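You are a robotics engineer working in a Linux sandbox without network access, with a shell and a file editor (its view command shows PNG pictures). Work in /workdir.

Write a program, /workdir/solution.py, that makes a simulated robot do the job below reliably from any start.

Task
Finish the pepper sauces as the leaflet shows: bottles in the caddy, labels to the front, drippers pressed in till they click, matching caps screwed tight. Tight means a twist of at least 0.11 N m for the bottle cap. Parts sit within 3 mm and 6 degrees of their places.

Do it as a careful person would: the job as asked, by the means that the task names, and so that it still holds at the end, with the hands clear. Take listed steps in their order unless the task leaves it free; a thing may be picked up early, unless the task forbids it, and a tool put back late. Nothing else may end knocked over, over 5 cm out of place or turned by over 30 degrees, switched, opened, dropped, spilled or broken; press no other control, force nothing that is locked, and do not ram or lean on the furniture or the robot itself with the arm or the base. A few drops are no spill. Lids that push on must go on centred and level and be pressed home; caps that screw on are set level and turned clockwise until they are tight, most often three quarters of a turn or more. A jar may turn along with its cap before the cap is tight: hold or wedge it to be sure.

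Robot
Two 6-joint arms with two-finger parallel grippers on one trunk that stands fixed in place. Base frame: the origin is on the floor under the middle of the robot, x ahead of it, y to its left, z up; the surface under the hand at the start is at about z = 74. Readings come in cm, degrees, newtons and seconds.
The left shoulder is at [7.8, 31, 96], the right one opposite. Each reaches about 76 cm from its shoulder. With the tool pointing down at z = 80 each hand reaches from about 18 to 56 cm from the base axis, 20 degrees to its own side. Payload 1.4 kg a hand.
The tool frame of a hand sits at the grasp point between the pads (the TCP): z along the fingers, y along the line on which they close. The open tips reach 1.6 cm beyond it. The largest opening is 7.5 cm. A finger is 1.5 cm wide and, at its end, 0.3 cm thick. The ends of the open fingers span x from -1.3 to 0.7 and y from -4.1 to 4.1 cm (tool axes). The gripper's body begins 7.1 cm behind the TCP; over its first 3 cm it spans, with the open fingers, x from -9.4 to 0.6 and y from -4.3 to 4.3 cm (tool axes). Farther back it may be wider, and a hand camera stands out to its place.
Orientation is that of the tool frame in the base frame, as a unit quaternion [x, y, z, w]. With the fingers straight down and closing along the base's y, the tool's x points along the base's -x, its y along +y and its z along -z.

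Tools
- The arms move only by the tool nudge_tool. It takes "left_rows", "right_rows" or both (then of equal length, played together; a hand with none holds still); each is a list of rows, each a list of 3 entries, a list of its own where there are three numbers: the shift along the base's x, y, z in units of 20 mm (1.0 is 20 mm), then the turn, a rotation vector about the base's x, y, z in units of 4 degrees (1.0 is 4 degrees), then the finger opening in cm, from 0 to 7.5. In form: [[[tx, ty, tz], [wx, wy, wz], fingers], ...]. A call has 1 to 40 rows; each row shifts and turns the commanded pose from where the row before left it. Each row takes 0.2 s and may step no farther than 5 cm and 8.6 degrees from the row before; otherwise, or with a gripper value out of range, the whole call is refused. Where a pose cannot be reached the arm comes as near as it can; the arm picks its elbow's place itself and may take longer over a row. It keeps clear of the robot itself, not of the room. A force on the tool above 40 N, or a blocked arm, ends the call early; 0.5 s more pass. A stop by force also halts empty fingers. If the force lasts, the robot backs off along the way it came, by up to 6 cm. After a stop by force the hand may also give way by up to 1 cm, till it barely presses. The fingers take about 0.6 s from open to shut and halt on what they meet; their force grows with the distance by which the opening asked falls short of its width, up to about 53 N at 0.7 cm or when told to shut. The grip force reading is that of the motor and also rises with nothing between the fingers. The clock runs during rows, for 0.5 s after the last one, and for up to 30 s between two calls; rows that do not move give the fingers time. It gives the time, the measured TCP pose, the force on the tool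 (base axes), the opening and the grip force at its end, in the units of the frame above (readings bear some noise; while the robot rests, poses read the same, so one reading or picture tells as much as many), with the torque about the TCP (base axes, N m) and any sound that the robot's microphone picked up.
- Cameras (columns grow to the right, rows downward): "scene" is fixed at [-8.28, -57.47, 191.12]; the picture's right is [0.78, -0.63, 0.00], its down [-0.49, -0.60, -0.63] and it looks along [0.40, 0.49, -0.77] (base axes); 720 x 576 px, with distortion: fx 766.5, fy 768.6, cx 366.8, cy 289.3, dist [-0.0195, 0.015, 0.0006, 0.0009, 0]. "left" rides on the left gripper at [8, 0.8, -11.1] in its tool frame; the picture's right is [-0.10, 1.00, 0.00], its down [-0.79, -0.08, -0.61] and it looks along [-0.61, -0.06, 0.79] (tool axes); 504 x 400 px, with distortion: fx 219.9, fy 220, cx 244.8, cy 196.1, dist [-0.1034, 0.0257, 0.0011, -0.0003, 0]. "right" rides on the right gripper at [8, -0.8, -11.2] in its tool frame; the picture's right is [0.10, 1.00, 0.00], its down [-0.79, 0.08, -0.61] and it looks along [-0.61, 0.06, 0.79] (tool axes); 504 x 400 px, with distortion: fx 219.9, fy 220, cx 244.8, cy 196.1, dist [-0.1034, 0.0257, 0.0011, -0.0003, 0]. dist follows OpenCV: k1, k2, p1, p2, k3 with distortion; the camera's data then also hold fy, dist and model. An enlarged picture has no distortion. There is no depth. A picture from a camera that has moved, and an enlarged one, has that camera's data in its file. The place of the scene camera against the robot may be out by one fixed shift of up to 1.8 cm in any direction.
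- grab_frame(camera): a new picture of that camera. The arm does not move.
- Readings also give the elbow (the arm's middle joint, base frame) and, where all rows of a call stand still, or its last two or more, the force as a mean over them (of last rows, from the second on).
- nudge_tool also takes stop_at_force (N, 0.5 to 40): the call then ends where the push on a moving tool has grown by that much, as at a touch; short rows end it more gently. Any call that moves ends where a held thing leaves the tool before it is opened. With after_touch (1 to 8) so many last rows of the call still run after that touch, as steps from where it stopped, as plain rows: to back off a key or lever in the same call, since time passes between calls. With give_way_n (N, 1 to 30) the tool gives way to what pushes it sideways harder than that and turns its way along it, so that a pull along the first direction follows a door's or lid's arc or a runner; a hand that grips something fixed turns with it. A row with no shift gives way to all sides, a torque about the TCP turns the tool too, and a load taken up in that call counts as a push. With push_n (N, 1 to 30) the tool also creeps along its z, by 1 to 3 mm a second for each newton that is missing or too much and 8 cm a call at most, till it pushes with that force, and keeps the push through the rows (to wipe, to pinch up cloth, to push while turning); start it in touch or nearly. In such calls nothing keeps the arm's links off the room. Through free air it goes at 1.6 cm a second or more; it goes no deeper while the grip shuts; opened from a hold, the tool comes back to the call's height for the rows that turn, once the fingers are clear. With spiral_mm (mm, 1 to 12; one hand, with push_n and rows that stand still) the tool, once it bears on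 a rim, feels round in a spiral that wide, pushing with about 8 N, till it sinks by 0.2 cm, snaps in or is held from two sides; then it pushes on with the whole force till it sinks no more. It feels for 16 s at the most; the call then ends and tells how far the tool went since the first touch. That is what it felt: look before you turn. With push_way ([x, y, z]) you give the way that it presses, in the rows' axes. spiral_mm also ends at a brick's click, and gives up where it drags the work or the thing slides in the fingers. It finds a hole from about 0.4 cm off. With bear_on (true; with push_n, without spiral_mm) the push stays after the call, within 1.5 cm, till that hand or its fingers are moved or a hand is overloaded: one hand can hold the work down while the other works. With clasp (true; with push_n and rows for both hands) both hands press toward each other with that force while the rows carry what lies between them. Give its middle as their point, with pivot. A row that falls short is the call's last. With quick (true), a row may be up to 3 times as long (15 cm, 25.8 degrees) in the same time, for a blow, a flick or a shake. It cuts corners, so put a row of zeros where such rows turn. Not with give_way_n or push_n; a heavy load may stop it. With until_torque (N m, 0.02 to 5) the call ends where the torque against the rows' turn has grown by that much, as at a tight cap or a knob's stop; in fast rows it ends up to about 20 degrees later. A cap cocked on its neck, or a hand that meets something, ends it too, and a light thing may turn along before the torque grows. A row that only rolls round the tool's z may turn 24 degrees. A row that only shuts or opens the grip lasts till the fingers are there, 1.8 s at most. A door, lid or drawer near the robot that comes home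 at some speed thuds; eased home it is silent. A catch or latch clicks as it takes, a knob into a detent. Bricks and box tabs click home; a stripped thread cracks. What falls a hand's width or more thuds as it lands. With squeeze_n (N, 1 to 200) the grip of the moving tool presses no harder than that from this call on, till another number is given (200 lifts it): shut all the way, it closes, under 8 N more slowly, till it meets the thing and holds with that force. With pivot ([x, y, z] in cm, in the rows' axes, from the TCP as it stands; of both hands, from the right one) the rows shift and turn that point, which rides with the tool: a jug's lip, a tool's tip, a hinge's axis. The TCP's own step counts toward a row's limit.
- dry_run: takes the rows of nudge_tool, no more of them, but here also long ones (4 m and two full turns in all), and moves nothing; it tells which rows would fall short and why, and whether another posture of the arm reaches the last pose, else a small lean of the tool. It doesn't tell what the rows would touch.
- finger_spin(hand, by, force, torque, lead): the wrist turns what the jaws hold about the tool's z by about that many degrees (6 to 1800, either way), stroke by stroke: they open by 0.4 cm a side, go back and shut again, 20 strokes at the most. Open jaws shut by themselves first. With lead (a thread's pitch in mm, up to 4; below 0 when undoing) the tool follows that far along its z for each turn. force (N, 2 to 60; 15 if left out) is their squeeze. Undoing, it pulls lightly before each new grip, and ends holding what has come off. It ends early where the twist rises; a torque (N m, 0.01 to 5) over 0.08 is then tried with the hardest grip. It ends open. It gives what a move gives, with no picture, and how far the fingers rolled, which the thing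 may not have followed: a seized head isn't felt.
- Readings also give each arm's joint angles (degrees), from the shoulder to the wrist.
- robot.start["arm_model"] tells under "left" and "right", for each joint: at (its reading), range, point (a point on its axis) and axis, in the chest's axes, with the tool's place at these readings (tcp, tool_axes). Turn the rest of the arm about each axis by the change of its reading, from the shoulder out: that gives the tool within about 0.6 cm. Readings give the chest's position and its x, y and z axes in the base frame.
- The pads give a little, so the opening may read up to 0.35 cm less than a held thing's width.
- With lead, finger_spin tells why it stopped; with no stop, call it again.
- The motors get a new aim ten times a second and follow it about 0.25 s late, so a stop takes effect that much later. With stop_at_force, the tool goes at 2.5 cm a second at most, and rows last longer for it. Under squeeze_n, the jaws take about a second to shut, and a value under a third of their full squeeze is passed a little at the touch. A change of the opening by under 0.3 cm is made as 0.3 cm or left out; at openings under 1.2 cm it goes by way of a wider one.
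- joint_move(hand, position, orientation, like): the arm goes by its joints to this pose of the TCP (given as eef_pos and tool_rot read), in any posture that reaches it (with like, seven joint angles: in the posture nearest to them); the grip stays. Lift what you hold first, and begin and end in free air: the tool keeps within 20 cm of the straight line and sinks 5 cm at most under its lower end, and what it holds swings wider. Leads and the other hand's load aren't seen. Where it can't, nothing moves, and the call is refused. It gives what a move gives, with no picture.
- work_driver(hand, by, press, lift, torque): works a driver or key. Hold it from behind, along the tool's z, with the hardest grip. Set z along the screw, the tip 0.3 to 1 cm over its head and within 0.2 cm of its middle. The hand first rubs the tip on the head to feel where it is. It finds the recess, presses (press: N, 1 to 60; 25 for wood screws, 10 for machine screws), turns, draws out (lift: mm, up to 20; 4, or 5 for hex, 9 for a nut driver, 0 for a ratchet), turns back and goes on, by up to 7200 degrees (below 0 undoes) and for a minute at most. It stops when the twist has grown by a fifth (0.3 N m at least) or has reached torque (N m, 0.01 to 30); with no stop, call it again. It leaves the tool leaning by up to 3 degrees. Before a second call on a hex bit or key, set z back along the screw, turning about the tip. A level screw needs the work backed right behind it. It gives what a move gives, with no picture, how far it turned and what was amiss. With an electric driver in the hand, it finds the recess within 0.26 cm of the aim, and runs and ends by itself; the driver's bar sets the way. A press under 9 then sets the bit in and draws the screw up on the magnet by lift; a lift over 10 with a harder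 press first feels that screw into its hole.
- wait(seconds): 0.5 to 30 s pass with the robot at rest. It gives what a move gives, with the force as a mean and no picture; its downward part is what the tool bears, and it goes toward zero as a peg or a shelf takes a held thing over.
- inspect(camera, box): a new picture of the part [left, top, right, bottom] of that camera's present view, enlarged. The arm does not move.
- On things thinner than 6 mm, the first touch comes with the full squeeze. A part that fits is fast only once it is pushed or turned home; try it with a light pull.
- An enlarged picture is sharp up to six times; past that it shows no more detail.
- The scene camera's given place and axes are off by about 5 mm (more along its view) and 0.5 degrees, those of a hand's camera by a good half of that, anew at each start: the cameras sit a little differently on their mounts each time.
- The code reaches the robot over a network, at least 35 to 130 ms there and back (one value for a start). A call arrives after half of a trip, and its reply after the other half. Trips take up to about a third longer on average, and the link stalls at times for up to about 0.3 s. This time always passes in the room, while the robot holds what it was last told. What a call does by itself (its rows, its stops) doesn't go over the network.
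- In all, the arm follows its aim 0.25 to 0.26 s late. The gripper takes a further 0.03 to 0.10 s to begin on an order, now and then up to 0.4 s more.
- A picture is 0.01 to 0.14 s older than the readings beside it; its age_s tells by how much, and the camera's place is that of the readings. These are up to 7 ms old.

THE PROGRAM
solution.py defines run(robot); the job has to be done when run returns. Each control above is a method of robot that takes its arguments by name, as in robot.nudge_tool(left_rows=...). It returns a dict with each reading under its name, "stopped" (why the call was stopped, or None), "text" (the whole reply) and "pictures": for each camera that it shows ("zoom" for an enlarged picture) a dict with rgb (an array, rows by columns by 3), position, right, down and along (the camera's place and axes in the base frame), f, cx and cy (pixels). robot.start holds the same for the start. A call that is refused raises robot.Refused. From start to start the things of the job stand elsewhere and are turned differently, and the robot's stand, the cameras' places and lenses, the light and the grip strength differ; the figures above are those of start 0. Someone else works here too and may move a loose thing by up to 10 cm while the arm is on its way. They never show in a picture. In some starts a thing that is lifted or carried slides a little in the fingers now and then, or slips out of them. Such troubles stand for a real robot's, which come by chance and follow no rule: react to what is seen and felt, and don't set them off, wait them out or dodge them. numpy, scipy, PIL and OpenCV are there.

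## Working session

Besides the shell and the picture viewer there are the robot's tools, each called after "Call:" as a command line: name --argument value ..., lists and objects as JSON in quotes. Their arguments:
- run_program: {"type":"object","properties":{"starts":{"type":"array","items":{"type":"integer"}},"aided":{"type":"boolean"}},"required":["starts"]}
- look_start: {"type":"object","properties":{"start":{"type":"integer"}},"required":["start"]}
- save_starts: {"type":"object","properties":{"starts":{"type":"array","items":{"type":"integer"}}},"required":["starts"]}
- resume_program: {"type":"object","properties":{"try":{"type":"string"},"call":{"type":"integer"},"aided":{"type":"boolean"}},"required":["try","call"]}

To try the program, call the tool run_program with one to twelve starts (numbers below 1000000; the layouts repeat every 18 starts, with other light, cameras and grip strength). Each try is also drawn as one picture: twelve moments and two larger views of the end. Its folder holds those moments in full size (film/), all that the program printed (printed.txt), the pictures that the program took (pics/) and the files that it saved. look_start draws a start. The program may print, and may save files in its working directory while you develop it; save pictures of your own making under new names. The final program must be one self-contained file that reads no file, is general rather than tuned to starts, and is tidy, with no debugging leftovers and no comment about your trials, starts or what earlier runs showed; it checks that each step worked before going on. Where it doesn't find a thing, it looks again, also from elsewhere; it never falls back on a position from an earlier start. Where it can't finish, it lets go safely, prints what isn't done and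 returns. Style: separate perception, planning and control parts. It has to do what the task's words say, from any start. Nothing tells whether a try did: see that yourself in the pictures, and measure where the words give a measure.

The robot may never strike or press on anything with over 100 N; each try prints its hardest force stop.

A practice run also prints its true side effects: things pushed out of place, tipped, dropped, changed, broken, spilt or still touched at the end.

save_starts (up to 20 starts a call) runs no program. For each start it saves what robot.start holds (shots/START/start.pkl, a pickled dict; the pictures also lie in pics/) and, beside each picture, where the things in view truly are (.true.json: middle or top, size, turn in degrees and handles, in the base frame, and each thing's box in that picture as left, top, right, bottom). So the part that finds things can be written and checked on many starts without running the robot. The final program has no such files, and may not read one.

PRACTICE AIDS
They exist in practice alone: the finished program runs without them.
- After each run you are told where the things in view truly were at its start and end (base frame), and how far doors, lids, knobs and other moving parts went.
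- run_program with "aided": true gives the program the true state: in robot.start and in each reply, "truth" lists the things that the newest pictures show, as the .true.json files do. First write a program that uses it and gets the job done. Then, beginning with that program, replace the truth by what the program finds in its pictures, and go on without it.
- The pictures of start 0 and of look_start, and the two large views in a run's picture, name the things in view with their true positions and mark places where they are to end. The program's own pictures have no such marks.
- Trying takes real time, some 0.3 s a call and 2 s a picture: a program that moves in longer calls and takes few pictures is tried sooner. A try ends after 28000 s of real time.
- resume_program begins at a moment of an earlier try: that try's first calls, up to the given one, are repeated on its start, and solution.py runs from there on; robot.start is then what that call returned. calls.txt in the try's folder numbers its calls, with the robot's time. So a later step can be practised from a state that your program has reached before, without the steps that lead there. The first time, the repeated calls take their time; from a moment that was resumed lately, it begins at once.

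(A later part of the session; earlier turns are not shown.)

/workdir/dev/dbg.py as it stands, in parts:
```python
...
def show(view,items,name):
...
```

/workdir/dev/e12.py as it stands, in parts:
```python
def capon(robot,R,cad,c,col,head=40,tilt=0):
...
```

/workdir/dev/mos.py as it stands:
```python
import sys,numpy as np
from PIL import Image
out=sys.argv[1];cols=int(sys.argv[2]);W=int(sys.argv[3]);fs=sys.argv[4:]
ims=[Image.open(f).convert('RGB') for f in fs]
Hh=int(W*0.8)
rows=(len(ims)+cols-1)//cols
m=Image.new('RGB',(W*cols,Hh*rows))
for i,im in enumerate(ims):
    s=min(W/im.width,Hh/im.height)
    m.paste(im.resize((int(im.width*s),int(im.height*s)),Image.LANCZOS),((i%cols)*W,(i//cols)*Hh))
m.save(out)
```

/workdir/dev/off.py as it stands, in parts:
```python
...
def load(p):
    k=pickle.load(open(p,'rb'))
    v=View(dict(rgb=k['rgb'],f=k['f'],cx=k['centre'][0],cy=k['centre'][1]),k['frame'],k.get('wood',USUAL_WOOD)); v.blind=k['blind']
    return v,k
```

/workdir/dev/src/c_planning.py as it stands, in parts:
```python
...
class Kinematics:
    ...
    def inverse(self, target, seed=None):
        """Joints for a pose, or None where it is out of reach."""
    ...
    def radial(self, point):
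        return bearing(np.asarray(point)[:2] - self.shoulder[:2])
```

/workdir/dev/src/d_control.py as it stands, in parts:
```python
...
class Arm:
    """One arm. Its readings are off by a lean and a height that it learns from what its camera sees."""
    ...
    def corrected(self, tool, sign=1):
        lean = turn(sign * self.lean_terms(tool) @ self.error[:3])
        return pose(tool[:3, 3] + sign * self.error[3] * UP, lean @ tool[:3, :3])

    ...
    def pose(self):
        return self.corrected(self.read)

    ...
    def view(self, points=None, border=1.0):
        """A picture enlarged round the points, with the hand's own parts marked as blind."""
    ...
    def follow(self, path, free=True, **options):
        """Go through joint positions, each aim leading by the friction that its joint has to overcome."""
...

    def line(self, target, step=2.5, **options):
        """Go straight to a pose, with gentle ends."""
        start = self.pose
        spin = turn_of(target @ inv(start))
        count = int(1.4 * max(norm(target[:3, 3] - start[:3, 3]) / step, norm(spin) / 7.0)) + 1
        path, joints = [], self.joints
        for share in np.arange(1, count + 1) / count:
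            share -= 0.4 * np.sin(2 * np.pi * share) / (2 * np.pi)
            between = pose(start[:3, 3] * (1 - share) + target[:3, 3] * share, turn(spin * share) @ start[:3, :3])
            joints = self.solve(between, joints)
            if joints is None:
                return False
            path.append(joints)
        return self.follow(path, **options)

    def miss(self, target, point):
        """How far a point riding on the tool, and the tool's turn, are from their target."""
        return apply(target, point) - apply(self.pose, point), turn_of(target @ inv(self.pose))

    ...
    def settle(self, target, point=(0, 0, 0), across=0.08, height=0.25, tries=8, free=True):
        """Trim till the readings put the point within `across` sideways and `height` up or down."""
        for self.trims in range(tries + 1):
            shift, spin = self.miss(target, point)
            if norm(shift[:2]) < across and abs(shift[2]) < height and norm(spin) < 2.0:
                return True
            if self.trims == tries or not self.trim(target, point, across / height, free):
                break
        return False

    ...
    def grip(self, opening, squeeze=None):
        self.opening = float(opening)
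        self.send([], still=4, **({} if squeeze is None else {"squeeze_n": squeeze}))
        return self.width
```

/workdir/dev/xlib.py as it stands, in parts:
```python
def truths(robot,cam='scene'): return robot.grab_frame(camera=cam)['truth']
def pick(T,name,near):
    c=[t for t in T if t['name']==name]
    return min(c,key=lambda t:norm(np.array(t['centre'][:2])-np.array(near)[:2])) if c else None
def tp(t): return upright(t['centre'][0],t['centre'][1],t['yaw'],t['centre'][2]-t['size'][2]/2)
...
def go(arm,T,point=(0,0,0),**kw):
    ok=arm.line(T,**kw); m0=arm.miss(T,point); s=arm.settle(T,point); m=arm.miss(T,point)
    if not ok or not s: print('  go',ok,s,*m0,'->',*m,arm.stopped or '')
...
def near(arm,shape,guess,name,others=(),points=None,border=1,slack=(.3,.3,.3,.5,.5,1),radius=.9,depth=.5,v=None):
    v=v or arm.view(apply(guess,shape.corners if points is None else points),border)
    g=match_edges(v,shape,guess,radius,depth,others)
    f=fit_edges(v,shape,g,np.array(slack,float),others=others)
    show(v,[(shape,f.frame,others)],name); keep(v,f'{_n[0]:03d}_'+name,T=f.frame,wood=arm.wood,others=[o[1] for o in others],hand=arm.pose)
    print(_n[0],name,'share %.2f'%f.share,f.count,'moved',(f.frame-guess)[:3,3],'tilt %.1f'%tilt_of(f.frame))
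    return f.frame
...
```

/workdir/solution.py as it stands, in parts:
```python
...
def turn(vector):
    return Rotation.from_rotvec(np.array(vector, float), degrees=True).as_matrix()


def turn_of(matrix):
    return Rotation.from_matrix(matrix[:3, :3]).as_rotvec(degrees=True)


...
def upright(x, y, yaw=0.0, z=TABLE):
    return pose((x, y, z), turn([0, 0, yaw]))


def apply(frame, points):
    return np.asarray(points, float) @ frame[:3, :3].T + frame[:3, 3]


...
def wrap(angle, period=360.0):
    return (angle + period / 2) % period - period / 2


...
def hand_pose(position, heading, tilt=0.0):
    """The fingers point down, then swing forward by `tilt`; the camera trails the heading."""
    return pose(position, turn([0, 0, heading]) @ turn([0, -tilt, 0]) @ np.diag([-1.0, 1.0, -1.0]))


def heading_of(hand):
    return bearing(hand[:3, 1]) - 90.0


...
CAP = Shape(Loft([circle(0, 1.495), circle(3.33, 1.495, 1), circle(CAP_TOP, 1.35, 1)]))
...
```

```bash
cd /workdir/dev; for f in dbg.py xlib.py res.py off.py e9.py e12.py e13.py; do echo "#### $f"; cat $f; done
```

```text
#### dbg.py


import pickle as _pk, time as _time
from PIL import Image as _Im
np.set_printoptions(precision=2,suppress=True,linewidth=200)
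_n=[0]
def show(view,items,name):
    im=view.rgb.copy()
    edge=cv2.morphologyEx(view.blind,cv2.MORPH_GRADIENT,np.ones((2,2),np.uint8))>0
    im[edge]=(90,90,255)
    for it in items:
        sh,T=it[:2]
        P=visible_edges(view,sh,T,it[2] if len(it)>2 else ())[0]
        for p in view.project(apply(T,P)): cv2.circle(im,(int(round(p[0])),int(round(p[1]))),0,(0,255,255),-1)
    _n[0]+=1
    cv2.putText(im,f'{_n[0]} {name}',(4,14),0,0.5,(255,255,255),1)
    _Im.fromarray(im).save(f'v{_n[0]:03d}_{name}.png')
def keep(view,name,**kw):
    _pk.dump(dict(rgb=view.rgb,f=view.f,centre=view.centre,frame=view.frame,blind=view.blind,**kw),open(f'k_{name}.pkl','wb'))
#### xlib.py

def truths(robot,cam='scene'): return robot.grab_frame(camera=cam)['truth']
def pick(T,name,near):
    c=[t for t in T if t['name']==name]
    return min(c,key=lambda t:norm(np.array(t['centre'][:2])-np.array(near)[:2])) if c else None
def tp(t): return upright(t['centre'][0],t['centre'][1],t['yaw'],t['centre'][2]-t['size'][2]/2)
def look(arm,shape,guess,colour,name,level=TABLE,radius=4,others=(),border=3,points=None,slack=(1,1,1,3,3,6.),learn=True,rough=(16,8)):
    v=arm.view(apply(guess,shape.corners if points is None else points),border)
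    m=v.mask(colour)
    g,sc=match_mask(v,shape,guess,m,radius,others) if radius else (guess,0)
    f=fit_edges(v,shape,g,np.array(slack,float),others=others,mask=m,rough=rough)
    show(v,[(shape,f.frame,others)],name); keep(v,f'{_n[0]:03d}_'+name,T=f.frame,wood=arm.wood,others=[o[1] for o in others],hand=arm.pose)
    T=arm.learn(f,level) if f.share>0.6 and learn else f.frame
    print(_n[0],name,'score %.2f share %.2f'%(sc,f.share),f.count,'at',T[:3,3],'yaw %.1f tilt %.1f'%(yaw_of(T),tilt_of(T)),'err',arm.error)
    return T
def go(arm,T,point=(0,0,0),**kw):
    ok=arm.line(T,**kw); m0=arm.miss(T,point); s=arm.settle(T,point); m=arm.miss(T,point)
    if not ok or not s: print('  go',ok,s,*m0,'->',*m,arm.stopped or '')
def extra(arm): return [l for l in arm.text.split('\n') if not l.startswith(('left','right','chest','clock'))]
def near(arm,shape,guess,name,others=(),points=None,border=1,slack=(.3,.3,.3,.5,.5,1),radius=.9,depth=.5,v=None):
    v=v or arm.view(apply(guess,shape.corners if points is None else points),border)
    g=match_edges(v,shape,guess,radius,depth,others)
    f=fit_edges(v,shape,g,np.array(slack,float),others=others)
    show(v,[(shape,f.frame,others)],name); keep(v,f'{_n[0]:03d}_'+name,T=f.frame,wood=arm.wood,others=[o[1] for o in others],hand=arm.pose)
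    print(_n[0],name,'share %.2f'%f.share,f.count,'moved',(f.frame-guess)[:3,3],'tilt %.1f'%tilt_of(f.frame))
    return f.frame
def short(t): return t and (t['centre'],t['yaw'],t['tilt'],t['foot_top_z'])
def brief(a): return [l[:110] for l in extra(a)]
def hover(R,T,P,gap,**kw):
    H=shifted(T,-R.arc(P)*gap)
    if norm(R.miss(H,P)[0])>.6: R.line(H,step=1)
    ok=R.settle(H,P,**kw)
    if not ok: print('   hover',R.miss(H,P))
#### res.py

_Arm=Arm
class Arm(_Arm):
    def __init__(self,robot,side):
        if 'arm_model' not in robot.start or side not in robot.start.get('pictures',{}):
            now=dict(robot.start)
            s0=_pk.load(open('/workdir/shots/16/start.pkl','rb'))
            robot.start=s0; _Arm.__init__(self,robot,side); self.take(robot.wait(seconds=.5)); self.lead=np.zeros(6)
        else: _Arm.__init__(self,robot,side)
        self.take(robot.wait(seconds=.5)); self.lead=np.zeros(6)
#### off.py
import glob,pickle,sys
exec(''.join(open(f).read() for f in sorted(glob.glob('/workdir/dev/src/[a-d]_*.py'))))
exec(open('/workdir/dev/dbg.py').read())
def load(p):
    k=pickle.load(open(p,'rb'))
    v=View(dict(rgb=k['rgb'],f=k['f'],cx=k['centre'][0],cy=k['centre'][1]),k['frame'],k.get('wood',USUAL_WOOD)); v.blind=k['blind']
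    return v,k
#### e9.py
def hover(R,T,P,gap,**kw):
    H=shifted(T,-R.arc(P)*gap)
    if norm(R.miss(H,P)[0])>.6: R.line(H,step=1)
    ok=R.settle(H,P,**kw)
    if not ok: print('   hover',R.miss(H,P))
def dripper(robot,R,cad,k=0,off=(0,0)):
    rest=upright(28.2,-25,-75)
    ds=lambda:[(DRIPPER,rest@pose([k*5,0,REST_TOP])) for k in (-1,0,1)]
    go(R,hand_pose([29,-25,88],15,0))
    rest=look(R,REST,rest,'brown','rest',others=ds())
    d=ds()[1][1]
    g=hand_pose([0,0,1.75],90,0); Z=np.array([0,0,1.6])
    R.opening=3.6
    go(R,shifted(d@g,[0,0,2.5]))
    rest=look(R,REST,rest,'brown','rest',others=ds(),radius=0,border=1); d=ds()[1][1]
    hover(R,d@g,Z,.5)
    d=near(R,DRIPPER,d,'d')
    hover(R,d@g,Z,.5,across=.12)
    R.lower(-R.miss(d@g,Z)[0][2],Z,free=False); print(R.miss(d@g,Z))
    d=near(R,DRIPPER,d,'d')
    print(R.settle(d@g,Z,across=.12,height=.18,free=False,tries=4),R.miss(d@g,Z))
    print('grip',R.grip(0,30),brief(R))
    def inhand(held,v=None):
        h=inv(R.pose)@near(R,DRIPPER,R.pose@held,'held',slack=(.3,.15,.3,1,3,1),v=v)
        print('   held',(g@h)[:3,3],turn_of(g@h)); return h
    held=inhand(inv(R.pose)@d)
    p=R.pose; R.line(shifted(R.pose,[0,0,3]),step=.5); print('lift',(R.pose-p)[:3,3],R.force,R.width,brief(R))
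    held=inhand(held)
    go(R,shifted(R.pose,[0,0,14]))
    b=cad@pose([0,0,1],turn([0,0,-90]))
    seat=lambda up: pose(apply(b,[0,0,BOTTLE_TOP+up])+[*off,0],turn([0,0,40-90]))@inv(held)
    go(R,seat(6))
    oth=lambda:[(DRIPPER,R.pose@held),(CADDY,cad)]
    cad=look(R,CADDY,cad,'brown','cad',others=[(BOTTLE,b)],border=1); b=cad@pose([0,0,1],turn([0,0,-90]))
    def rep():
        T=truths(robot,'right'); tb=pick(T,'pepper sauce bottle',b[:3,3]); td=pick(T,'dripper',b[:3,3])
        print('   truth',np.array(td['centre'])-tb['centre']-[0,0,5.9+.45],td['tilt'],tb['centre'],'vision',(R.pose@held)[:3,3]-apply(b,[0,0,BOTTLE_TOP]),R.force,brief(R))
    P=apply(held,[0,0,-PLUG])
    def both():
        nonlocal held,b
        v=R.view(np.vstack([apply(b,NECK.corners),apply(R.pose@held,DRIPPER.corners)]),.5)
        held=inhand(held,v)
        b=near(R,BOTTLE,b,'neck',others=oth(),v=v); rep()
    for up in (2,.7,.35):
        hover(R,seat(PLUG),P,up,across=.07,tries=12); both()
    hover(R,seat(PLUG),P,.35,across=.07,tries=12); rep()
    R.lower(.7,P,free=False); rep()
    R.lower(.7,P,free=False); both()
    pic=lambda:show(R.view(apply(b,NECK.corners+[0,0,1])),[],'in')
    for n in (8,14,20,26,32):
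        R.line(shifted(R.pose,[0,0,-5]),step=.4,stop_at_force=n,free=False); rep()
        if 'click' in R.text: break
    both()
    R.grip(3.6); rep()
    go(R,shifted(R.pose,[0,0,2])); rep()
    pic()
    go(R,shifted(R.pose,[0,0,5])); pic()
def run(robot):
    L=Arm(robot,'left');R=Arm(robot,'right')
    R.calibrate()
    T=truths(robot); cad=tp(pick(T,'sauce caddy',(0,0)))
    dripper(robot,R,cad)
    robot.wait(seconds=1); print('MARK')
#### e12.py
def capon(robot,R,cad,c,col,head=40,tilt=0):
    R.opening=OPEN
    go(R,shifted(R.pose,[0,0,2]))
    h=R.kinematics.radial(c[:3,3])
    go(R,hand_pose(c[:3,3]+[0,0,18],h,10))
    R.calibrate()
    go(R,hand_pose(c[:3,3]+[0,0,9],h,5))
    c=look(R,CAP,c,col,'cap',slack=(1,1,1,3,3,1)); c=upright(*c[:2,3],h,c[2,3])
    g=hand_pose([0,0,2.3],0,tilt); Z=np.zeros(3)
    R.opening=5
    go(R,shifted(c@g,[0,0,3])); c=near(R,CAP,c,'cap'); c=upright(*c[:2,3],h,c[2,3])
    go(R,c@g); c=near(R,CAP,c,'cap'); c=upright(*c[:2,3],h,c[2,3])
    print(R.settle(c@g),'grip',R.grip(0,25),brief(R))
    def inhand(held,v=None):
        h=inv(R.pose)@near(R,CAP,R.pose@held,'held',slack=(.3,.15,.3,1,3,1),v=v)
        print('   held',(g@h)[:3,3],turn_of(g@h)); return h
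    held=inhand(inv(R.pose)@c)
    go(R,shifted(R.pose,[0,0,18])); held=inhand(held)
    b=cad@pose([0,0,1],turn([0,0,-90]))
    seat=lambda up: pose(apply(b,[0,0,BOTTLE_TOP+up]),turn([0,0,head]))@inv(held)
    go(R,seat(6))
    oth=lambda:[(CAP,R.pose@held),(CADDY,cad)]
    cad=look(R,CADDY,cad,'brown','cad',others=[(BOTTLE,b),oth()[0]],border=1); b=cad@pose([0,0,1],turn([0,0,-90]))
    def rep():
        T=truths(robot,'right'); tb=pick(T,'pepper sauce bottle',b[:3,3]); td=pick(T,'bottle cap',b[:3,3]); tc=pick(T,'sauce caddy',b[:3,3])
        print('   truth',np.array(td['centre'])-tb['centre']-[0,0,5.9+1.75],td['tilt'],td['yaw'],'b',tb['centre'],tb['yaw'],tc['yaw'],'vision',(R.pose@held)[:3,3]-apply(b,[0,0,BOTTLE_TOP]),R.force,R.torque,brief(R))
    P=held[:3,3]
    def both():
        nonlocal held,b
        v=R.view(np.vstack([apply(b,NECK.corners),apply(R.pose@held,CAP.corners)]),.5)
        held=inhand(held,v)
        b=near(R,PLUGGED,b,'neck',others=oth(),v=v); rep()
    for up in (2.5,1.3,.4):
        hover(R,seat(.6),P,up,across=.07,tries=12); both()
    hover(R,seat(.6),P,.4,across=.07,tries=12); rep()
    for i in range(4): R.lower(.6,P,free=False); rep()
    both()
    return rep,b
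def run(robot):
    L=Arm(robot,'left');R=Arm(robot,'right')
    T=truths(robot); cad=tp(pick(T,'sauce caddy',(0,0)))
    rep,b=capon(robot,R,cad,upright(38,-32.9),'red')
    robot.wait(seconds=.5); print('MARK')
    for i in range(6):
        R.take(robot.finger_spin(hand='right',by=90,force=25,torque=.15,lead=3)); rep(); print(extra(R))
        show(R.view(apply(b,NECK.corners+[0,0,1]),2),[],'in')
#### e13.py
def run(robot):
    L=Arm(robot,'left');R=Arm(robot,'right')
    R.error=np.array([-2.18,1.81,-.22,.14]); R.opening=0; R.mount=pose(R.mount[:3,3]+[-.23,-.2,.33],R.mount[:3,:3]); R.calibrated=True
    R.lead=np.array([0,1,0,0,0,0.])
    at=np.array([32.8,-1.3])
    def rep(tag=''):
        T=truths(robot,'right'); tb=pick(T,'pepper sauce bottle',at); td=pick(T,'bottle cap',at); tc=pick(T,'sauce caddy',at)
        print(tag,'cap',np.array(td['centre'])-tb['centre']-[0,0,5.9+1.75],td['tilt'],td['yaw'],'b',tb['yaw'],tc['centre'][:2],tc['yaw'],'h %.0f'%heading_of(R.pose),R.pose[:3,3],R.force,R.torque,brief(R)[1:])
    c=apply(R.pose,[0,0,1.5])+[0,0,1.5]
    rep()
    h=40
    R.line(hand_pose(c,h,0),free=False); rep('level')
    for stroke in range(3):
        R.line(hand_pose(c-[0,0,1],h,0),free=False); rep('press')
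        while h>-40:
            h-=20
            ok=R.line(hand_pose(c-[0,0,1],h,0),free=False,until_torque=.15); rep()
            if R.stopped: break
        if R.stopped: break
        R.line(hand_pose(c,h,0),free=False)
        R.grip(5); rep('open')
        h=130
        go(R,hand_pose(c,h,0))
        cp=near(R,CAP,upright(*c[:2],0,c[2]-2.3),'cap'); print(cp[:3,3]-c); c=cp[:3,3]+[0,0,2.3]
        go(R,hand_pose(c,h,0))
        R.grip(0,25); rep('shut')
    show(R.view(apply(upright(*c[:2],0,c[2]-2.3),CAP.corners),2),[],'in')
    robot.wait(seconds=.5)
```

```bash
cd /workdir; python3 - <<'E'
import json
t=json.load(open('shots/16/pics/000_scene.true.json')) if __import__('os').path.exists('shots/16/pics/000_scene.true.json') else None
print(json.dumps(t)[:3500])
E
ls shots/16/pics; tail -40 runs/016_start16/printed.txt | cut -c1-260; sed -n 1,60p runs/015_start16/printed.txt | cut -c1-300
```

```text
{"time_s": 0.0, "things": [{"name": "sauce caddy", "centre": [32.9, -1.3, 76.0], "size": [23.6, 8.0, 4.0], "yaw": -83.0, "tilt": 0, "foot_top_z": [74.0, 78.0], "box": [334, 304, 469, 376]}, {"name": "pepper sauce bottle", "centre": [44.8, 16.2, 79.9], "size": [4.0, 4.0, 11.8], "yaw": 134.0, "tilt": 0, "foot_top_z": [74.0, 85.8], "box": [288, 263, 312, 291]}, {"name": "pepper sauce bottle", "centre": [43.4, 32.8, 79.9], "size": [4.0, 4.0, 11.8], "yaw": -161.0, "tilt": 0, "foot_top_z": [74.0, 85.8], "box": [199, 278, 231, 318]}, {"name": "pepper sauce bottle", "centre": [23.2, 14.4, 79.9], "size": [4.0, 4.0, 11.8], "yaw": -98.0, "tilt": 0, "foot_top_z": [74.0, 85.8], "box": [307, 377, 332, 411]}, {"name": "dripper", "centre": [26.9, -20.2, 76.0], "size": [2.0, 2.0, 2.5], "yaw": -75.0, "tilt": 0, "foot_top_z": [74.8, 77.3], "box": [501, 356, 512, 367]}, {"name": "bottle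 cap", "centre": [50.7, -29.3, 75.7], "size": [3.0, 3.0, 3.5], "yaw": -90.0, "tilt": 0, "foot_top_z": [74.0, 77.5]}, {"name": "dripper", "centre": [28.2, -25.0, 76.0], "size": [2.0, 2.0, 2.5], "yaw": -75.0, "tilt": 0, "foot_top_z": [74.8, 77.3], "box": [525, 347, 537, 358]}, {"name": "bottle cap", "centre": [50.1, -16.6, 75.7], "size": [3.0, 3.0, 3.5], "yaw": -84.0, "tilt": 0, "foot_top_z": [74.0, 77.5], "box": [460, 239, 477, 261]}, {"name": "dripper", "centre": [29.5, -29.8, 76.0], "size": [2.0, 2.0, 2.5], "yaw": -75.0, "tilt": 0, "foot_top_z": [74.8, 77.3], "box": [549, 338, 561, 349]}, {"name": "bottle cap", "centre": [38.0, -32.9, 75.7], "size": [3.0, 3.0, 3.5], "yaw": -113.0, "tilt": 0, "foot_top_z": [74.0, 77.5], "box": [552, 290, 572, 311]}, {"name": "dripper rest", "centre": [28.2, -25.0, 74.8], "size": [15.0, 4.0, 1.6], "yaw": -75.0, "tilt": 0, "foot_top_z": [74.0, 75.6], "box": [488, 331, 571, 379]}, {"name": "measuring cup", "centre": [25.0, -61.0, 93.6], "size": [16.5, 7.8, 5.2], "yaw": -90.0, "tilt": 0, "foot_top_z": [91.0, 96.2], "handles": [[25.0, -65.9, 96.0]], "box": [718, 296, 737, 347]}, {"name": "leaflet", "centre": [66.6, -22.0, 87.3], "size": [42.0, 19.3, 26.5], "yaw": 90.0, "tilt": 0, "foot_top_z": [74.0, 100.5], "box": [377, 118, 628, 225]}, {"name": "rice jar", "centre": [36.5, -63.0, 99.2], "size": [10.0, 10.0, 16.4], "yaw": -80.0, "tilt": 0, "foot_top_z": [91.0, 107.4], "box": [727, 239, 737, 276]}]}
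000_left.json
000_left.png
000_left.true.json
000_right.json
000_right.png
000_right.true.json
000_scene.json
000_scene.png
000_scene.true.json
 cap [ 0.    0.   -1.35] 1 -87.0 b -173.0 [32.9, -1.3] -83.0 h 20 [32.44 -0.63 87.8 ] [2.72 2.46 6.31] [-0.04  0.02  0.04] []
 cap [ 0.    0.   -1.35] 1 -107.0 b -173.0 [32.9, -1.3] -83.0 h 0 [32.48 -0.69 87.87] [3.03 1.79 6.63] [-0.02  0.05  0.  ] []
 cap [ 0.    0.   -1.35] 2 -127.0 b -173.0 [32.9, -1.3] -83.0 h -20 [32.6  -0.7  87.94] [2.41 1.19 6.58] [-0.03  0.07  0.03] []
 cap [ 0.    0.1  -1.35] 2 -147.0 b -173.0 [32.9, -1.3] -83.0 h -39 [32.52 -0.4  88.03] [2.48 0.48 7.67] [-0.1   0.05  0.07] []
open cap [ 0.    0.   -1.35] 0 -146.0 b -173.0 [32.9, -1.3] -83.0 h -40 [32.12 -0.73 87.6 ] [-1.42 -1.63  0.14] [0.03 0.   0.02] []
1 cap share 0.89 320 moved [-0.34  0.01 -0.12] tilt 0.6
[-0.34  0.01 -2.42]
shut cap [ 0.    0.1  -1.35] 0 -148.0 b -173.0 [32.9, -1.3] -83.0 h -231 [31.73 -0.59 87.61] [-0.69 -0.97  0.27] [ 0.   -0.05  0.01] []
press cap [ 0.1   0.1  -1.35] 0 -147.0 b -173.0 [32.9, -1.3] -83.0 h -230 [31.91 -0.65 87.52] [0.   2.01 8.77] [-0.05 -0.01 -0.04] []
 cap [ 0.    0.   -1.35] 1 -166.0 b -173.0 [32.9, -1.3] -83.0 h -250 [31.86 -0.66 87.54] [-2.02 -2.19  2.24] [-0.05  0.02  0.05] []
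 cap [-0.1   0.   -1.35] 1 174.0 b -173.0 [32.9, -1.3] -83.0 h -270 [31.94 -0.53 87.56] [-1.45 -1.94  3.19] [-0.06  0.03 -0.01] []
 cap [-0.1   0.   -1.35] 2 154.0 b -173.0 [32.9, -1.3] -83.0 h 70 [32.06 -0.45 87.58] [-1.45 -2.73  2.77] [-0.04  0.02 -0.01] []
 cap [-0.1   0.   -1.35] 3 134.0 b -173.0 [32.9, -1.3] -83.0 h 50 [32.19 -0.4  87.63] [-1.25 -2.33  4.3 ] [0.   0.02 0.04] []
 cap [-0.1   0.   -1.35] 3 114.0 b -173.0 [32.9, -1.3] -83.0 h 30 [32.34 -0.44 87.69] [3.32 2.56 8.76] [-0.06 -0.02  0.04] []
 cap [-0.1  -0.1  -1.35] 4 93.0 b -173.0 [32.9, -1.3] -83.0 h 10 [32.4  -0.46 87.85] [3.41 1.8  5.7 ] [-0.06 -0.02  0.04] []
 cap [-0.2   0.   -1.35] 3 73.0 b -173.0 [32.9, -1.3] -83.0 h -10 [32.45 -0.46 87.94] [2.98 1.14 5.73] [-0.01  0.    0.01] []
 cap [-0.2   0.1  -1.45] 3 53.0 b -173.0 [32.9, -1.3] -83.0 h -30 [32.48 -0.46 88.02] [ 2.77 -0.09  5.4 ] [-0.02  0.01  0.04] []
 cap [-0.3   0.2  -1.35] 3 33.0 b -173.0 [32.9, -1.3] -83.0 h -50 [32.38 -0.39 88.12] [ 2.72 -0.05  6.61] [-0.03  0.04  0.08] []
open cap [-0.1   0.   -1.35] 1 37.0 b -173.0 [32.9, -1.3] -83.0 h -50 [31.52 -0.77 87.6 ] [-0.71 -1.77  0.76] [-0.01 -0.03  0.  ] []
  go False False [0.23 0.1  0.1 ] [  -0.93   -0.77 -179.99] -> [ 7.57 23.05  0.48] [-43.81  29.72 -65.6 ] 
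2 cap share 0.00 0 moved [0. 0. 0.] tilt 0.0
[ 0.   0.  -2.3]
  go False False [ 7.59 22.99  0.4 ] [-43.83  29.72 -65.54] -> [11.6  19.98 -1.47] [-56.37  24.64 -63.49] 
shut cap [ 17.2  -15.3  -12.85] 0 -84.0 b -173.0 [32.9, -1.3] -83.0 h -153 [ 20.14 -20.72  89.13] [-0.03  1.2  -0.02] [0.01 0.   0.01] []
press cap [ 17.2  -15.3  -12.85] 0 -84.0 b -173.0 [32.9, -1.3] -83.0 h -153 [ 20.14 -20.72  89.13] [-0.03  1.2  -0.02] [0.01 0.   0.01] []
 cap [ 17.2  -15.3  -12.85] 0 -84.0 b -173.0 [32.9, -1.3] -83.0 h -153 [ 20.14 -20.72  89.13] [-0.03  1.2  -0.02] [0.01 0.   0.01] []
 cap [ 17.2  -15.3  -12.85] 0 -84.0 b -173.0 [32.9, -1.3] -83.0 h -153 [ 20.14 -20.72  89.13] [-0.03  1.2  -0.02] [0.01 0.   0.01] []
 cap [ 17.2  -15.3  -12.85] 0 -84.0 b -173.0 [32.9, -1.3] -83.0 h -153 [ 20.14 -20.72  89.13] [-0.03  1.2  -0.02] [0.01 0.   0.01] []
 cap [ 17.2  -15.3  -12.85] 0 -84.0 b -173.0 [32.9, -1.3] -83.0 h -153 [ 20.14 -20.72  89.13] [-0.03  1.2  -0.02] [0.01 0.   0.01] []
 cap [ 17.2  -15.3  -12.85] 0 -84.0 b -173.0 [32.9, -1.3] -83.0 h -153 [ 20.14 -20.72  89.13] [-0.03  1.2  -0.02] [0.01 0.   0.01] []
 cap [-0.1   0.5  -1.35] 11 43.0 b -173.0 [32.9, -1.3] -83.0 h 10 [31.92 -2.26 86.93] [-2.11 -4.21  2.07] [ 0.07  0.04 -0.06] []
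 cap [ 0.    0.6  -1.35] 11 37.0 b -173.0 [32.9, -1.3] -83.0 h -10 [31.66 -2.46 86.28] [ 1.41 -0.3   1.24] [ 0.11 -0.05  0.02] []
 cap [ 0.    0.6  -1.35] 11 31.0 b -173.0 [32.9, -1.3] -83.0 h -29 [30.98 -2.19 86.18] [ 1.62 -0.29  0.88] [0.08 0.   0.01] []
 cap [ 0.5   0.6  -1.45] 12 28.0 b -173.0 [32.9, -1.3] -83.0 h -50 [31.31 -1.77 86.27] [1.67 0.95 0.43] [ 0.03 -0.09  0.04] []
open cap [ 0.8   0.7  -1.45] 15 31.0 b -173.0 [33.0, -1.3] -83.0 h -50 [30.62 -2.8  87.89] [-1.37 -4.3   0.88] [ 0.16 -0.04 -0.07] []
  go False False [ 1.13  2.13 -0.19] [  -3.97   -6.72 -179.68] -> [ 7.22 27.32  2.12] [-30.88  25.38 -66.81] 
3 cap share 0.00 0 moved [0. 0. 0.] tilt 0.0
[ 0.   0.  -2.3]
  go False False [ 7.25 27.23  2.08] [-31.03  25.4  -66.9 ] -> [ 7.33 27.3   2.13] [-31.26  25.15 -66.78] 
shut cap [ 17.3  -15.2  -12.85] 0 -84.0 b -173.0 [32.9, -1.3] -83.0 h -155 [ 24.42 -27.96  85.57] [-0.02  0.07 -0.03] [-0.03 -0.03  0.  ] []
1 cap score 0.88 share 0.91 203 at [ 38.3  -32.81  73.99] yaw 0.4 tilt 0.3 err [-2.05  1.8  -0.31  0.24]
2 cap share 0.91 356 moved [-0.12 -0.07 -0.06] tilt 0.6
3 cap share 0.93 337 moved [ 0.1   0.   -0.02] tilt 0.5
True grip 2.89 ['stops so far: 1, the hardest at 101 N']
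4 held share 0.95 203 moved [-0.02  0.07 -0.02] tilt 0.6
   held [0.09 0.06 0.03] [ 0.48  0.56 -0.75]
5 held share 0.94 202 moved [-0.01 -0.03  0.  ] tilt 1.3
   held [0.09 0.03 0.04] [ 0.46  0.64 -0.89]
6 cad score 0.63 share 0.87 467 at [32.2  -0.46 74.07] yaw -86.4 tilt 0.2 err [-2.18  1.81 -0.22  0.14]
7 held share 0.93 176 moved [ 0.01  0.03 -0.01] tilt 0.1
   held [0.12 0.05 0.03] [ 0.56  0.47 -0.93]
8 neck share 0.76 177 moved [-0.23  0.09  0.03] tilt 0.7
   truth [0.2  0.2  3.25] 1 -67.0 b [32.8, -1.3, 80.9] -172.0 -83.0 vision [0.28 0.12 3.16] [ 0.21 -0.63  1.06] [-0.04  0.    0.03] ['stops so far: 1, the hardest at 101 N']
9 held share 0.95 192 moved [-0. -0. -0.] tilt 0.7
   held [0.12 0.05 0.03] [ 0.59  0.55 -0.88]
10 neck share 0.63 146 moved [ 0.05 -0.14  0.15] tilt 0.5
   truth [0.1  0.3  1.55] 1 -66.0 b [32.8, -1.3, 80.9] -172.0 -83.0 vision [0.14 0.29 1.5 ] [ 1.8   1.63 -0.1 ] [ 0.01 -0.04  0.02] ['stops so far: 1, the hardest at 101 N']
11 held share 0.93 198 moved [-0.   -0.    0.01] tilt 1.3
   held [0.11 0.05 0.03] [ 0.56  0.57 -0.93]
12 neck share 0.65 126 moved [ 0.1  -0.03 -0.19] tilt 0.3
   truth [0.   0.2  1.25] 1 -66.0 b [32.8, -1.3, 80.9] -172.0 -83.0 vision [0.01 0.15 1.28] [-0.52 -0.96  0.41] [0.02 0.02 0.01] ['stops so far: 1, the hardest at 101 N']
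   truth [0.   0.   0.75] 2 -67.0 b [32.8, -1.3, 80.9] -172.0 -83.0 vision [0.01 0.02 0.86] [ 1.26  0.75 -0.58] [0.01 0.02 0.02] ['stops so far: 1, the hardest at 101 N']
   truth [0.   0.   0.35] 3 -66.0 b [32.8, -1.3, 80.9] -172.0 -83.0 vision [-0.09 -0.1   0.27] [-1.73 -1.82 -0.21] [-0.01 -0.03 -0.01] ['stops so far: 1, the hardest at 101 N']
   truth [ 0.    0.   -0.05] 3 -66.0 b [32.8, -1.3, 80.9] -172.0 -83.0 vision [-0.08 -0.14 -0.11] [-1.75 -1.65  0.62] [ 0.   -0.02  0.  ] ['stops so far: 1, the hardest at 101 N']
   truth [ 0.    0.   -0.75] 3 -66.0 b [32.8, -1.3, 80.9] -172.0 -83.0 vision [-0.08 -0.11 -0.81] [-1.04 -1.12  0.55] [ 0.05 -0.03 -0.01] ['stops so far: 1, the hardest at 101 N']
   truth [ 0.    0.   -1.25] 4 -66.0 b [32.8, -1.3, 80.9] -173.0 -83.0 vision [-0.06 -0.08 -1.31] [-0.7  -0.62  0.89] [ 0.    0.01 -0.03] ['stops so far: 1, the hardest at 101 N']
13 held share 0.92 230 moved [-0.01 -0.01  0.02] tilt 3.9
   held [0.1  0.04 0.06] [ 0.56  0.45 -0.96]
14 neck share 0.72 41 moved [ 0.01  0.05 -0.32] tilt 0.3
   truth [ 0.    0.   -1.25] 4 -66.0 b [32.8, -1.3, 80.9] -172.0 -83.0 vision [-0.09 -0.16 -0.94] [-0.7  -0.62  0.89] [ 0.    0.01 -0.03] ['stops so far: 1, the hardest at 101 N']
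MARK
   truth [ 0.    0.1  -1.35] 5 -155.0 b [32.8, -1.3, 80.9] -173.0 -83.0 vision [ 0.26 -0.47 -0.92] [1.58 1.13 0.81] [-0.05 -0.01  0.04] ['stops so far: 1, the hardest at 101 N', 'fingers rolled: 90.0', 'strokes: 2']
['stops so far: 1, the hardest at 101 N', 'fingers rolled: 90.0', 'strokes: 2']
   truth [ 0.    0.   -1.35] 0 132.0 b [32.9, -1.3, 80.9] -173.0 -83.0 vision [-0.38 -0.15  0.04] [1.76 1.21 0.94] [0.   0.02 0.02] ['stops so far: 1, the hardest at 101 N', 'fingers rolled: 90.0', 'strokes: 3']
['stops so far: 1, the hardest at 101 N', 'fingers rolled: 90.0', 'strokes: 3']
   truth [ 0.    0.1  -1.35] 5 38.0 b [32.9, -1.3, 80.9] -173.0 -83.0 vision [-0.92 -0.11 -0.19] [1.62 1.93 0.66] [-0.01 -0.03  0.01] ['stops so far: 1, the hardest at 101 N', 'fingers rolled: 90.0', 'strokes: 2']
['stops so far: 1, the hardest at 101 N', 'fingers rolled: 90.0', 'strokes: 2']
   truth [ 0.1   0.   -1.35] 4 -55.0 b [32.9, -1.3, 80.9] -173.0 -83.0 vision [-1.28  0.93  0.44] [1.54 1.58 0.97] [-0.03  0.    0.04] ['stops so far: 1, the hardest at 101 N', 'fingers rolled: 90.0', 'strokes: 2']
['stops so far: 1, the hardest at 101 N', 'fingers rolled: 90.0', 'strokes: 2']
   truth [ 0.    0.2  -1.35] 5 -89.0 b [32.9, -1.4, 80.9] -173.0 -83.0 vision [-0.83  0.95  1.26] [-0.55 -0.51 -0.32] [-0.03  0.04 -0.05] ['stops so far: 1, the hardest at 101 N', 'fingers rolled: 55.0', 'strokes: 3', 'stopped: the twist at the wrist rose to the torque asked for']
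['stops so far: 1, the hardest at 101 N', 'fingers rolled: 55.0', 'strokes: 3', 'stopped: the twist at the wrist rose to the torque asked for']
   truth [ 0.1   0.   -1.35] 6 -89.0 b [32.9, -1.3, 80.9] -173.0 -83.0 vision [-1.43  0.74  1.89] [0.3  0.87 1.61] [-0.03  0.   -0.02] ['stops so far: 1, the hardest at 101 N', 'fingers rolled: 4.0', 'strokes: 1', 'stopped: the grip shut on nothing']
['stops so far: 1, the hardest at 101 N', 'fingers rolled: 4.0', 'strokes: 1', 'stopped: the grip shut on nothing']
```

```bash
cd /workdir/dev; python3 - <<'E'
p='src/d_control.py'; s=open(p).read()
old=s[s.index("    def line(self"):s.index("    def miss(self")]
new='''    def line(self, target, step=2.5, **options):
        """Go straight to a pose, with gentle ends."""
        path = self.kinematics.straight(self.read, self.corrected(target, -1), self.joints, step)
        return path is not None and self.follow(path, **options)

'''
s=s.replace(old,new)
s=s.replace('''            if self.trims == tries or not''','''            if self.trims == tries or norm(shift) > 3 or norm(spin) > 12 or not''')
open(p,'w').write(s)
p='src/c_planning.py'; s=open(p).read()
s=s.rstrip()+'''

    def straight(self, start, target, joints, step=2.5):
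        """Joints along a straight way, or None. The heading turns the way round that the wrist allows."""
        radials = [self.radial(tool[:3, 3]) for tool in (start, target)]
        swing = wrap(heading_of(target) - radials[1]) - wrap(heading_of(start) - radials[0]) + wrap(radials[1] - radials[0])
        lean = turn_of(turn([0, 0, -swing]) @ target[:3, :3] @ start[:3, :3].T)
        count = int(1.4 * max(norm(target[:3, 3] - start[:3, 3]) / step, np.hypot(swing, norm(lean)) / 7.0)) + 1
        path = []
        for share in np.arange(1, count + 1) / count:
            share -= 0.4 * np.sin(2 * np.pi * share) / (2 * np.pi)
            joints = self.inverse(pose(start[:3, 3] * (1 - share) + target[:3, 3] * share,
                                       turn([0, 0, swing * share]) @ turn(lean * share) @ start[:3, :3]), joints)
            if joints is None:
                return None
            path.append(joints)
        return path
'''
open(p,'w').write(s)
E
sed -n '/^def capon/,/^def run/p' e12.py | sed '$d' > capon.py
cat > e14.py <<'E'
def run(robot):
    L=Arm(robot,'left');R=Arm(robot,'right')
    T=truths(robot); cad=tp(pick(T,'sauce caddy',(0,0)))
    rep,b=capon(robot,R,cad,upright(50.1,-16.6),'yellow')
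    robot.wait(seconds=.5); print('MARK')
    h=40
    c=apply(R.pose,[0,0,1.5])+[0,0,1.5]
    R.line(hand_pose(c,h,0),free=False); rep()
    for stroke in range(3):
        R.line(hand_pose(c-[0,0,1],h,0),free=False); rep()
        while h>-40:
            h-=20
            ok=R.line(hand_pose(c-[0,0,1],h,0),free=False,until_torque=.15); rep()
            if R.stopped: break
        if R.stopped: break
        R.line(hand_pose(c,h,0),free=False)
        R.grip(5); rep()
        h=120
        go(R,hand_pose(c,h,0))
        cp=near(R,CAP,upright(*c[:2],0,c[2]-2.3),'cap'); print(cp[:3,3]-c); c=cp[:3,3]+[0,0,2.3]
        go(R,hand_pose(c,h,0))
        R.grip(0,25); rep()
    show(R.view(apply(upright(*c[:2],0,c[2]-2.3),CAP.corners),2),[],'in')
    robot.wait(seconds=.5)
E
cat src/[a-d]_*.py dbg.py xlib.py res.py capon.py e14.py > ../solution.py
```

```text
(no output)
```

Call:
resume_program --try "014_start16" --call 124 --aided true

```text
start 16: the program ran to its end; ended at 282 s after 118 calls; force stops 0; side effects: none; picture: runs/017_start16/film.png
truly, at the start (base frame, cm): sauce caddy middle [32.9, -1.3, 76.0], turned -83.0 degrees; pepper sauce bottle middle [44.8, 16.2, 79.9], turned 134.0 degrees; pepper sauce bottle middle [43.4, 32.8, 79.9], turned -161.0 degrees; pepper sauce bottle middle [23.2, 14.4, 79.9], turned -98.0 degrees; dripper middle [26.9, -20.2, 76.0], turned -75.0 degrees; bottle cap middle [50.7, -29.3, 75.7], turned -90.0 degrees; dripper middle [28.2, -25.0, 76.0], turned -75.0 degrees; bottle cap middle [50.1, -16.6, 75.7], turned -84.0 degrees; dripper middle [29.5, -29.8, 76.0], turned -75.0 degrees; bottle cap middle [38.0, -32.9, 75.7], turned -113.0 degrees; dripper rest middle [28.2, -25.0, 74.8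], turned -75.0 degrees; measuring cup middle [25.0, -61.0, 93.6], turned -90.0 degrees; leaflet middle [66.6, -22.0, 87.3], turned 90.0 degrees; rice jar middle [36.5, -63.0, 99.2], turned -80.0 degrees
truly, at the end (base frame, cm): sauce caddy middle [32.9, -1.3, 76.0], turned -83.0 degrees; pepper sauce bottle middle [44.8, 16.2, 79.9], turned 134.0 degrees; pepper sauce bottle middle [32.8, -1.3, 80.9], turned -172.0 degrees; pepper sauce bottle middle [23.2, 14.4, 79.9], turned -98.0 degrees; dripper middle [26.7, -20.2, 76.0], turned -75.0 degrees; bottle cap middle [50.7, -29.3, 75.7], turned -90.0 degrees; dripper middle [32.8, -1.3, 87.3], turned -46.0 degrees; bottle cap middle [50.1, -16.6, 75.7], turned -84.0 degrees; bottle cap middle [38.0, -32.9, 75.7], turned -113.0 degrees; leaflet middle [65.6, 26.9, 87.3], turned -90.0 degrees; dripper rest middle [28.0, -25.0, 74.8], turned -74.0 degrees; leaflet middle [69.1, -21.3, 87.3], turned 85.0 degrees
-16.48   4.8   77.38] 
   truth [ 17.3  -15.3  -12.85] 0 -84.0 b [32.8, -1.3, 80.9] -172.0 -83.0 vision [-0.37 -0.26  0.33] [-0.1   0.12  0.29] [-0.04  0.   -0.03] ['stops so far: 5, the hardest at 101 N']
   truth [ 17.3  -15.3  -12.85] 0 -84.0 b [32.8, -1.3, 80.9] -172.0 -83.0 vision [-0.37 -0.26  0.33] [-0.1   0.12  0.29] [-0.04  0.   -0.03] ['stops so far: 5, the hardest at 101 N']
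   truth [ 17.3  -15.3  -12.85] 0 -84.0 b [32.8, -1.3, 80.9] -172.0 -83.0 vision [-0.37 -0.26  0.33] [-0.1   0.12  0.29] [-0.04  0.   -0.03] ['stops so far: 5, the hardest at 101 N']
   truth [ 17.3  -15.3  -12.85] 0 -84.0 b [32.8, -1.3, 80.9] -172.0 -83.0 vision [-0.37 -0.26  0.33] [-0.1   0.12  0.29] [-0.04  0.   -0.03] ['stops so far: 5, the hardest at 101 N']
   truth [ 17.3  -15.3  -12.85] 0 -84.0 b [32.8, -1.3, 80.9] -172.0 -83.0 vision [-0.37 -0.26  0.33] [-0.1   0.12  0.29] [-0.04  0.   -0.03] ['stops so far: 5, the hardest at 101 N']
   truth [ 17.3  -15.3  -12.85] 0 -84.0 b [32.8, -1.3, 80.9] -172.0 -83.0 vision [-0.37 -0.26  0.33] [-0.1   0.12  0.29] [-0.04  0.   -0.03] ['stops so far: 5, the hardest at 101 N']
   truth [ 17.3  -15.3  -12.85] 0 -84.0 b [32.8, -1.3, 80.9] -172.0 -83.0 vision [-0.37 -0.26  0.33] [-0.1   0.12  0.29] [-0.04  0.   -0.03] ['stops so far: 5, the hardest at 101 N']
   truth [ 17.3  -15.3  -12.85] 0 -84.0 b [32.8, -1.3, 80.9] -172.0 -83.0 vision [-0.37 -0.26  0.33] [-0.1   0.12  0.29] [-0.04  0.   -0.03] ['stops so far: 5, the hardest at 101 N']
   truth [ 17.3  -15.3  -12.85] 0 -84.0 b [32.8, -1.3, 80.9] -172.0 -83.0 vision [-0.37 -0.26  0.33] [-0.1   0.12  0.29] [-0.04  0.   -0.03] ['stops so far: 5, the hardest at 101 N']
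   truth [ 17.3  -15.3  -12.85] 0 -84.0 b [32.8, -1.3, 80.9] -172.0 -83.0 vision [-0.37 -0.26  0.33] [-0.1   0.12  0.29] [-0.04  0.   -0.03] ['stops so far: 5, the hardest at 101 N']
   truth [ 17.3  -15.3  -12.85] 0 -84.0 b [32.8, -1.3, 80.9] -172.0 -83.0 vision [-0.38 -0.23  0.32] [-0.36 -0.09  0.3 ] [-0.02  0.   -0.02] ['stops so far: 5, the hardest at 101 N']
  go False False [-0.01  0.97  0.25] [-16.36   4.74  77.46] -> [-0.01  0.97  0.25] [-16.36   4.74  77.46] 
17 cap share 0.25 72 moved [-0.15 -0.07  0.05] tilt 0.2
[-0.15 -0.07 -2.25]
  go False False [-0.16  0.89  0.31] [-16.39   4.78  77.41] -> [-0.16  0.89  0.31] [-16.39   4.78  77.41] 
   truth [ 17.3  -15.3  -12.85] 0 -84.0 b [32.8, -1.3, 80.9] -172.0 -83.0 vision [-0.38 -0.23  0.3 ] [-0.62 -0.61 -0.05] [0. 0. 0.] ['stops so far: 5, the hardest at 101 N']
```

```bash
cd /workdir; sed -n 1,30p runs/017_start16/printed.txt | cut -c1-260; python3 dev/mos.py /tmp/m.png 4 360 runs/017_start16/v00[1-8]*.png
```

```text
  go False False [ 0.15 -0.02 -2.78] [-0.4   1.43 -0.04] -> [-1.83 -0.63 -2.11] [-1.37  5.   -0.54] stopped in row 8 (right hand): the arm was blocked (forearm on something outside); the commanded pose is now the measured one
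1 cap score 0.91 share 0.81 175 at [ 50.2  -16.14  74.01] yaw 0.6 tilt 0.3 err [-2.72  1.92 -0.68  0.08]
  go False False [-4.27 -1.63 -5.24] [-3.33 11.83 -1.02] -> [-4.27 -1.63 -5.24] [-3.33 11.83 -1.02] stopped in row 7 (right hand): the arm was blocked (forearm on something outside); the commanded pose is now the measured one
2 cap share 0.90 319 moved [-0.01  0.09  0.13] tilt 0.3
  go False False [-6.61 -2.29 -7.26] [-5.18 17.29 -1.27] -> [-6.61 -2.29 -7.26] [-5.18 17.29 -1.27] stopped in row 9 (right hand): the arm was blocked (forearm on something outside); the commanded pose is now the measured one
3 cap share 0.97 217 moved [-0.01  0.07  0.11] tilt 0.3
False grip 0.0 ['stops so far: 5, the hardest at 101 N']
4 held share 0.98 217 moved [0.05 0.01 0.02] tilt 0.8
   held [-9.57  0.01 -4.53] [ 0.44 17.5  -1.47]
  go False False [ 0.  0. 18.] [-0.  0.  0.] -> [ 0.  0. 18.] [-0.  0.  0.] 
5 held share 0.98 218 moved [ 0.05 -0.    0.  ] tilt 0.9
   held [-9.53 -0.01 -4.54] [ 0.53 17.35 -1.53]
6 cad score 0.73 share 0.82 127 at [32.2  -0.05 74.31] yaw -85.0 tilt 0.2 err [-2.73  1.9  -0.73  0.05]
7 held share 0.19 31 moved [-0.63  0.05 -1.35] tilt 0.2
   held [-10.36   0.45  -5.69] [ 0.58 17.64 -1.61]
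8 neck share 0.00 0 moved [0. 0. 0.] tilt 0.2
   truth [ 17.3  -15.3  -12.85] 0 -84.0 b [32.8, -1.3, 80.9] -172.0 -83.0 vision [-0.48  0.22  1.8 ] [-0.61 -1.03 -0.39] [0.03 0.   0.  ] ['stops so far: 5, the hardest at 101 N']
9 held share 0.20 31 moved [-0.39 -0.05 -0.28] tilt 1.3
   held [-10.75   0.68  -5.85] [ 0.47 18.57 -1.6 ]
10 neck share 0.00 0 moved [0. 0. 0.] tilt 0.2
   truth [ 17.3  -15.3  -12.85] 0 -84.0 b [32.8, -1.3, 80.9] -172.0 -83.0 vision [-0.18  0.14  1.69] [-1.95 -2.38 -1.52] [ 0.05 -0.03  0.01] ['stops so far: 5, the hardest at 101 N']
11 held share 0.23 37 moved [-0.13  0.06  0.02] tilt 1.3
   held [-10.79   0.81  -5.82] [ 0.44 19.71 -1.72]
12 neck share 0.00 0 moved [0. 0. 0.] tilt 0.2
   truth [ 17.3  -15.3  -12.85] 0 -84.0 b [32.8, -1.3, 80.9] -172.0 -83.0 vision [-0.08  0.05  1.14] [1.56 1.84 1.61] [-0.02  0.03 -0.05] ['stops so far: 5, the hardest at 101 N']
   truth [ 17.3  -15.3  -12.85] 0 -84.0 b [32.8, -1.3, 80.9] -172.0 -83.0 vision [-0.01 -0.03  1.21] [-0.95 -0.93 -0.9 ] [ 0.04 -0.04  0.05] ['stops so far: 5, the hardest at 101 N']
   truth [ 17.3  -15.3  -12.85] 0 -84.0 b [32.8, -1.3, 80.9] -172.0 -83.0 vision [ 0.02 -0.04  1.13] [-0.62 -0.93  0.02] [-0.03  0.02 -0.01] ['stops so far: 5, the hardest at 101 N']
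   truth [ 17.3  -15.3  -12.85] 0 -84.0 b [32.8, -1.3, 80.9] -172.0 -83.0 vision [-0.1  -0.11  0.55] [-2.32 -2.23 -0.67] [0.05 0.02 0.03] ['stops so far: 5, the hardest at 101 N']
   truth [ 17.3  -15.3  -12.85] 0 -84.0 b [32.8, -1.3, 80.9] -172.0 -83.0 vision [-0.22 -0.23 -0.27] [-3.   -3.48 -1.94] [ 0.05  0.01 -0.01] ['stops so far: 5, the hardest at 101 N']
   truth [ 17.3  -15.3  -12.85] 0 -84.0 b [32.8, -1.3, 80.9] -172.0 -83.0 vision [-0.19 -0.27 -0.37] [-2.05 -1.51 -0.15] [ 0.01 -0.02 -0.02] ['stops so far: 5, the hardest at 101 N']
```

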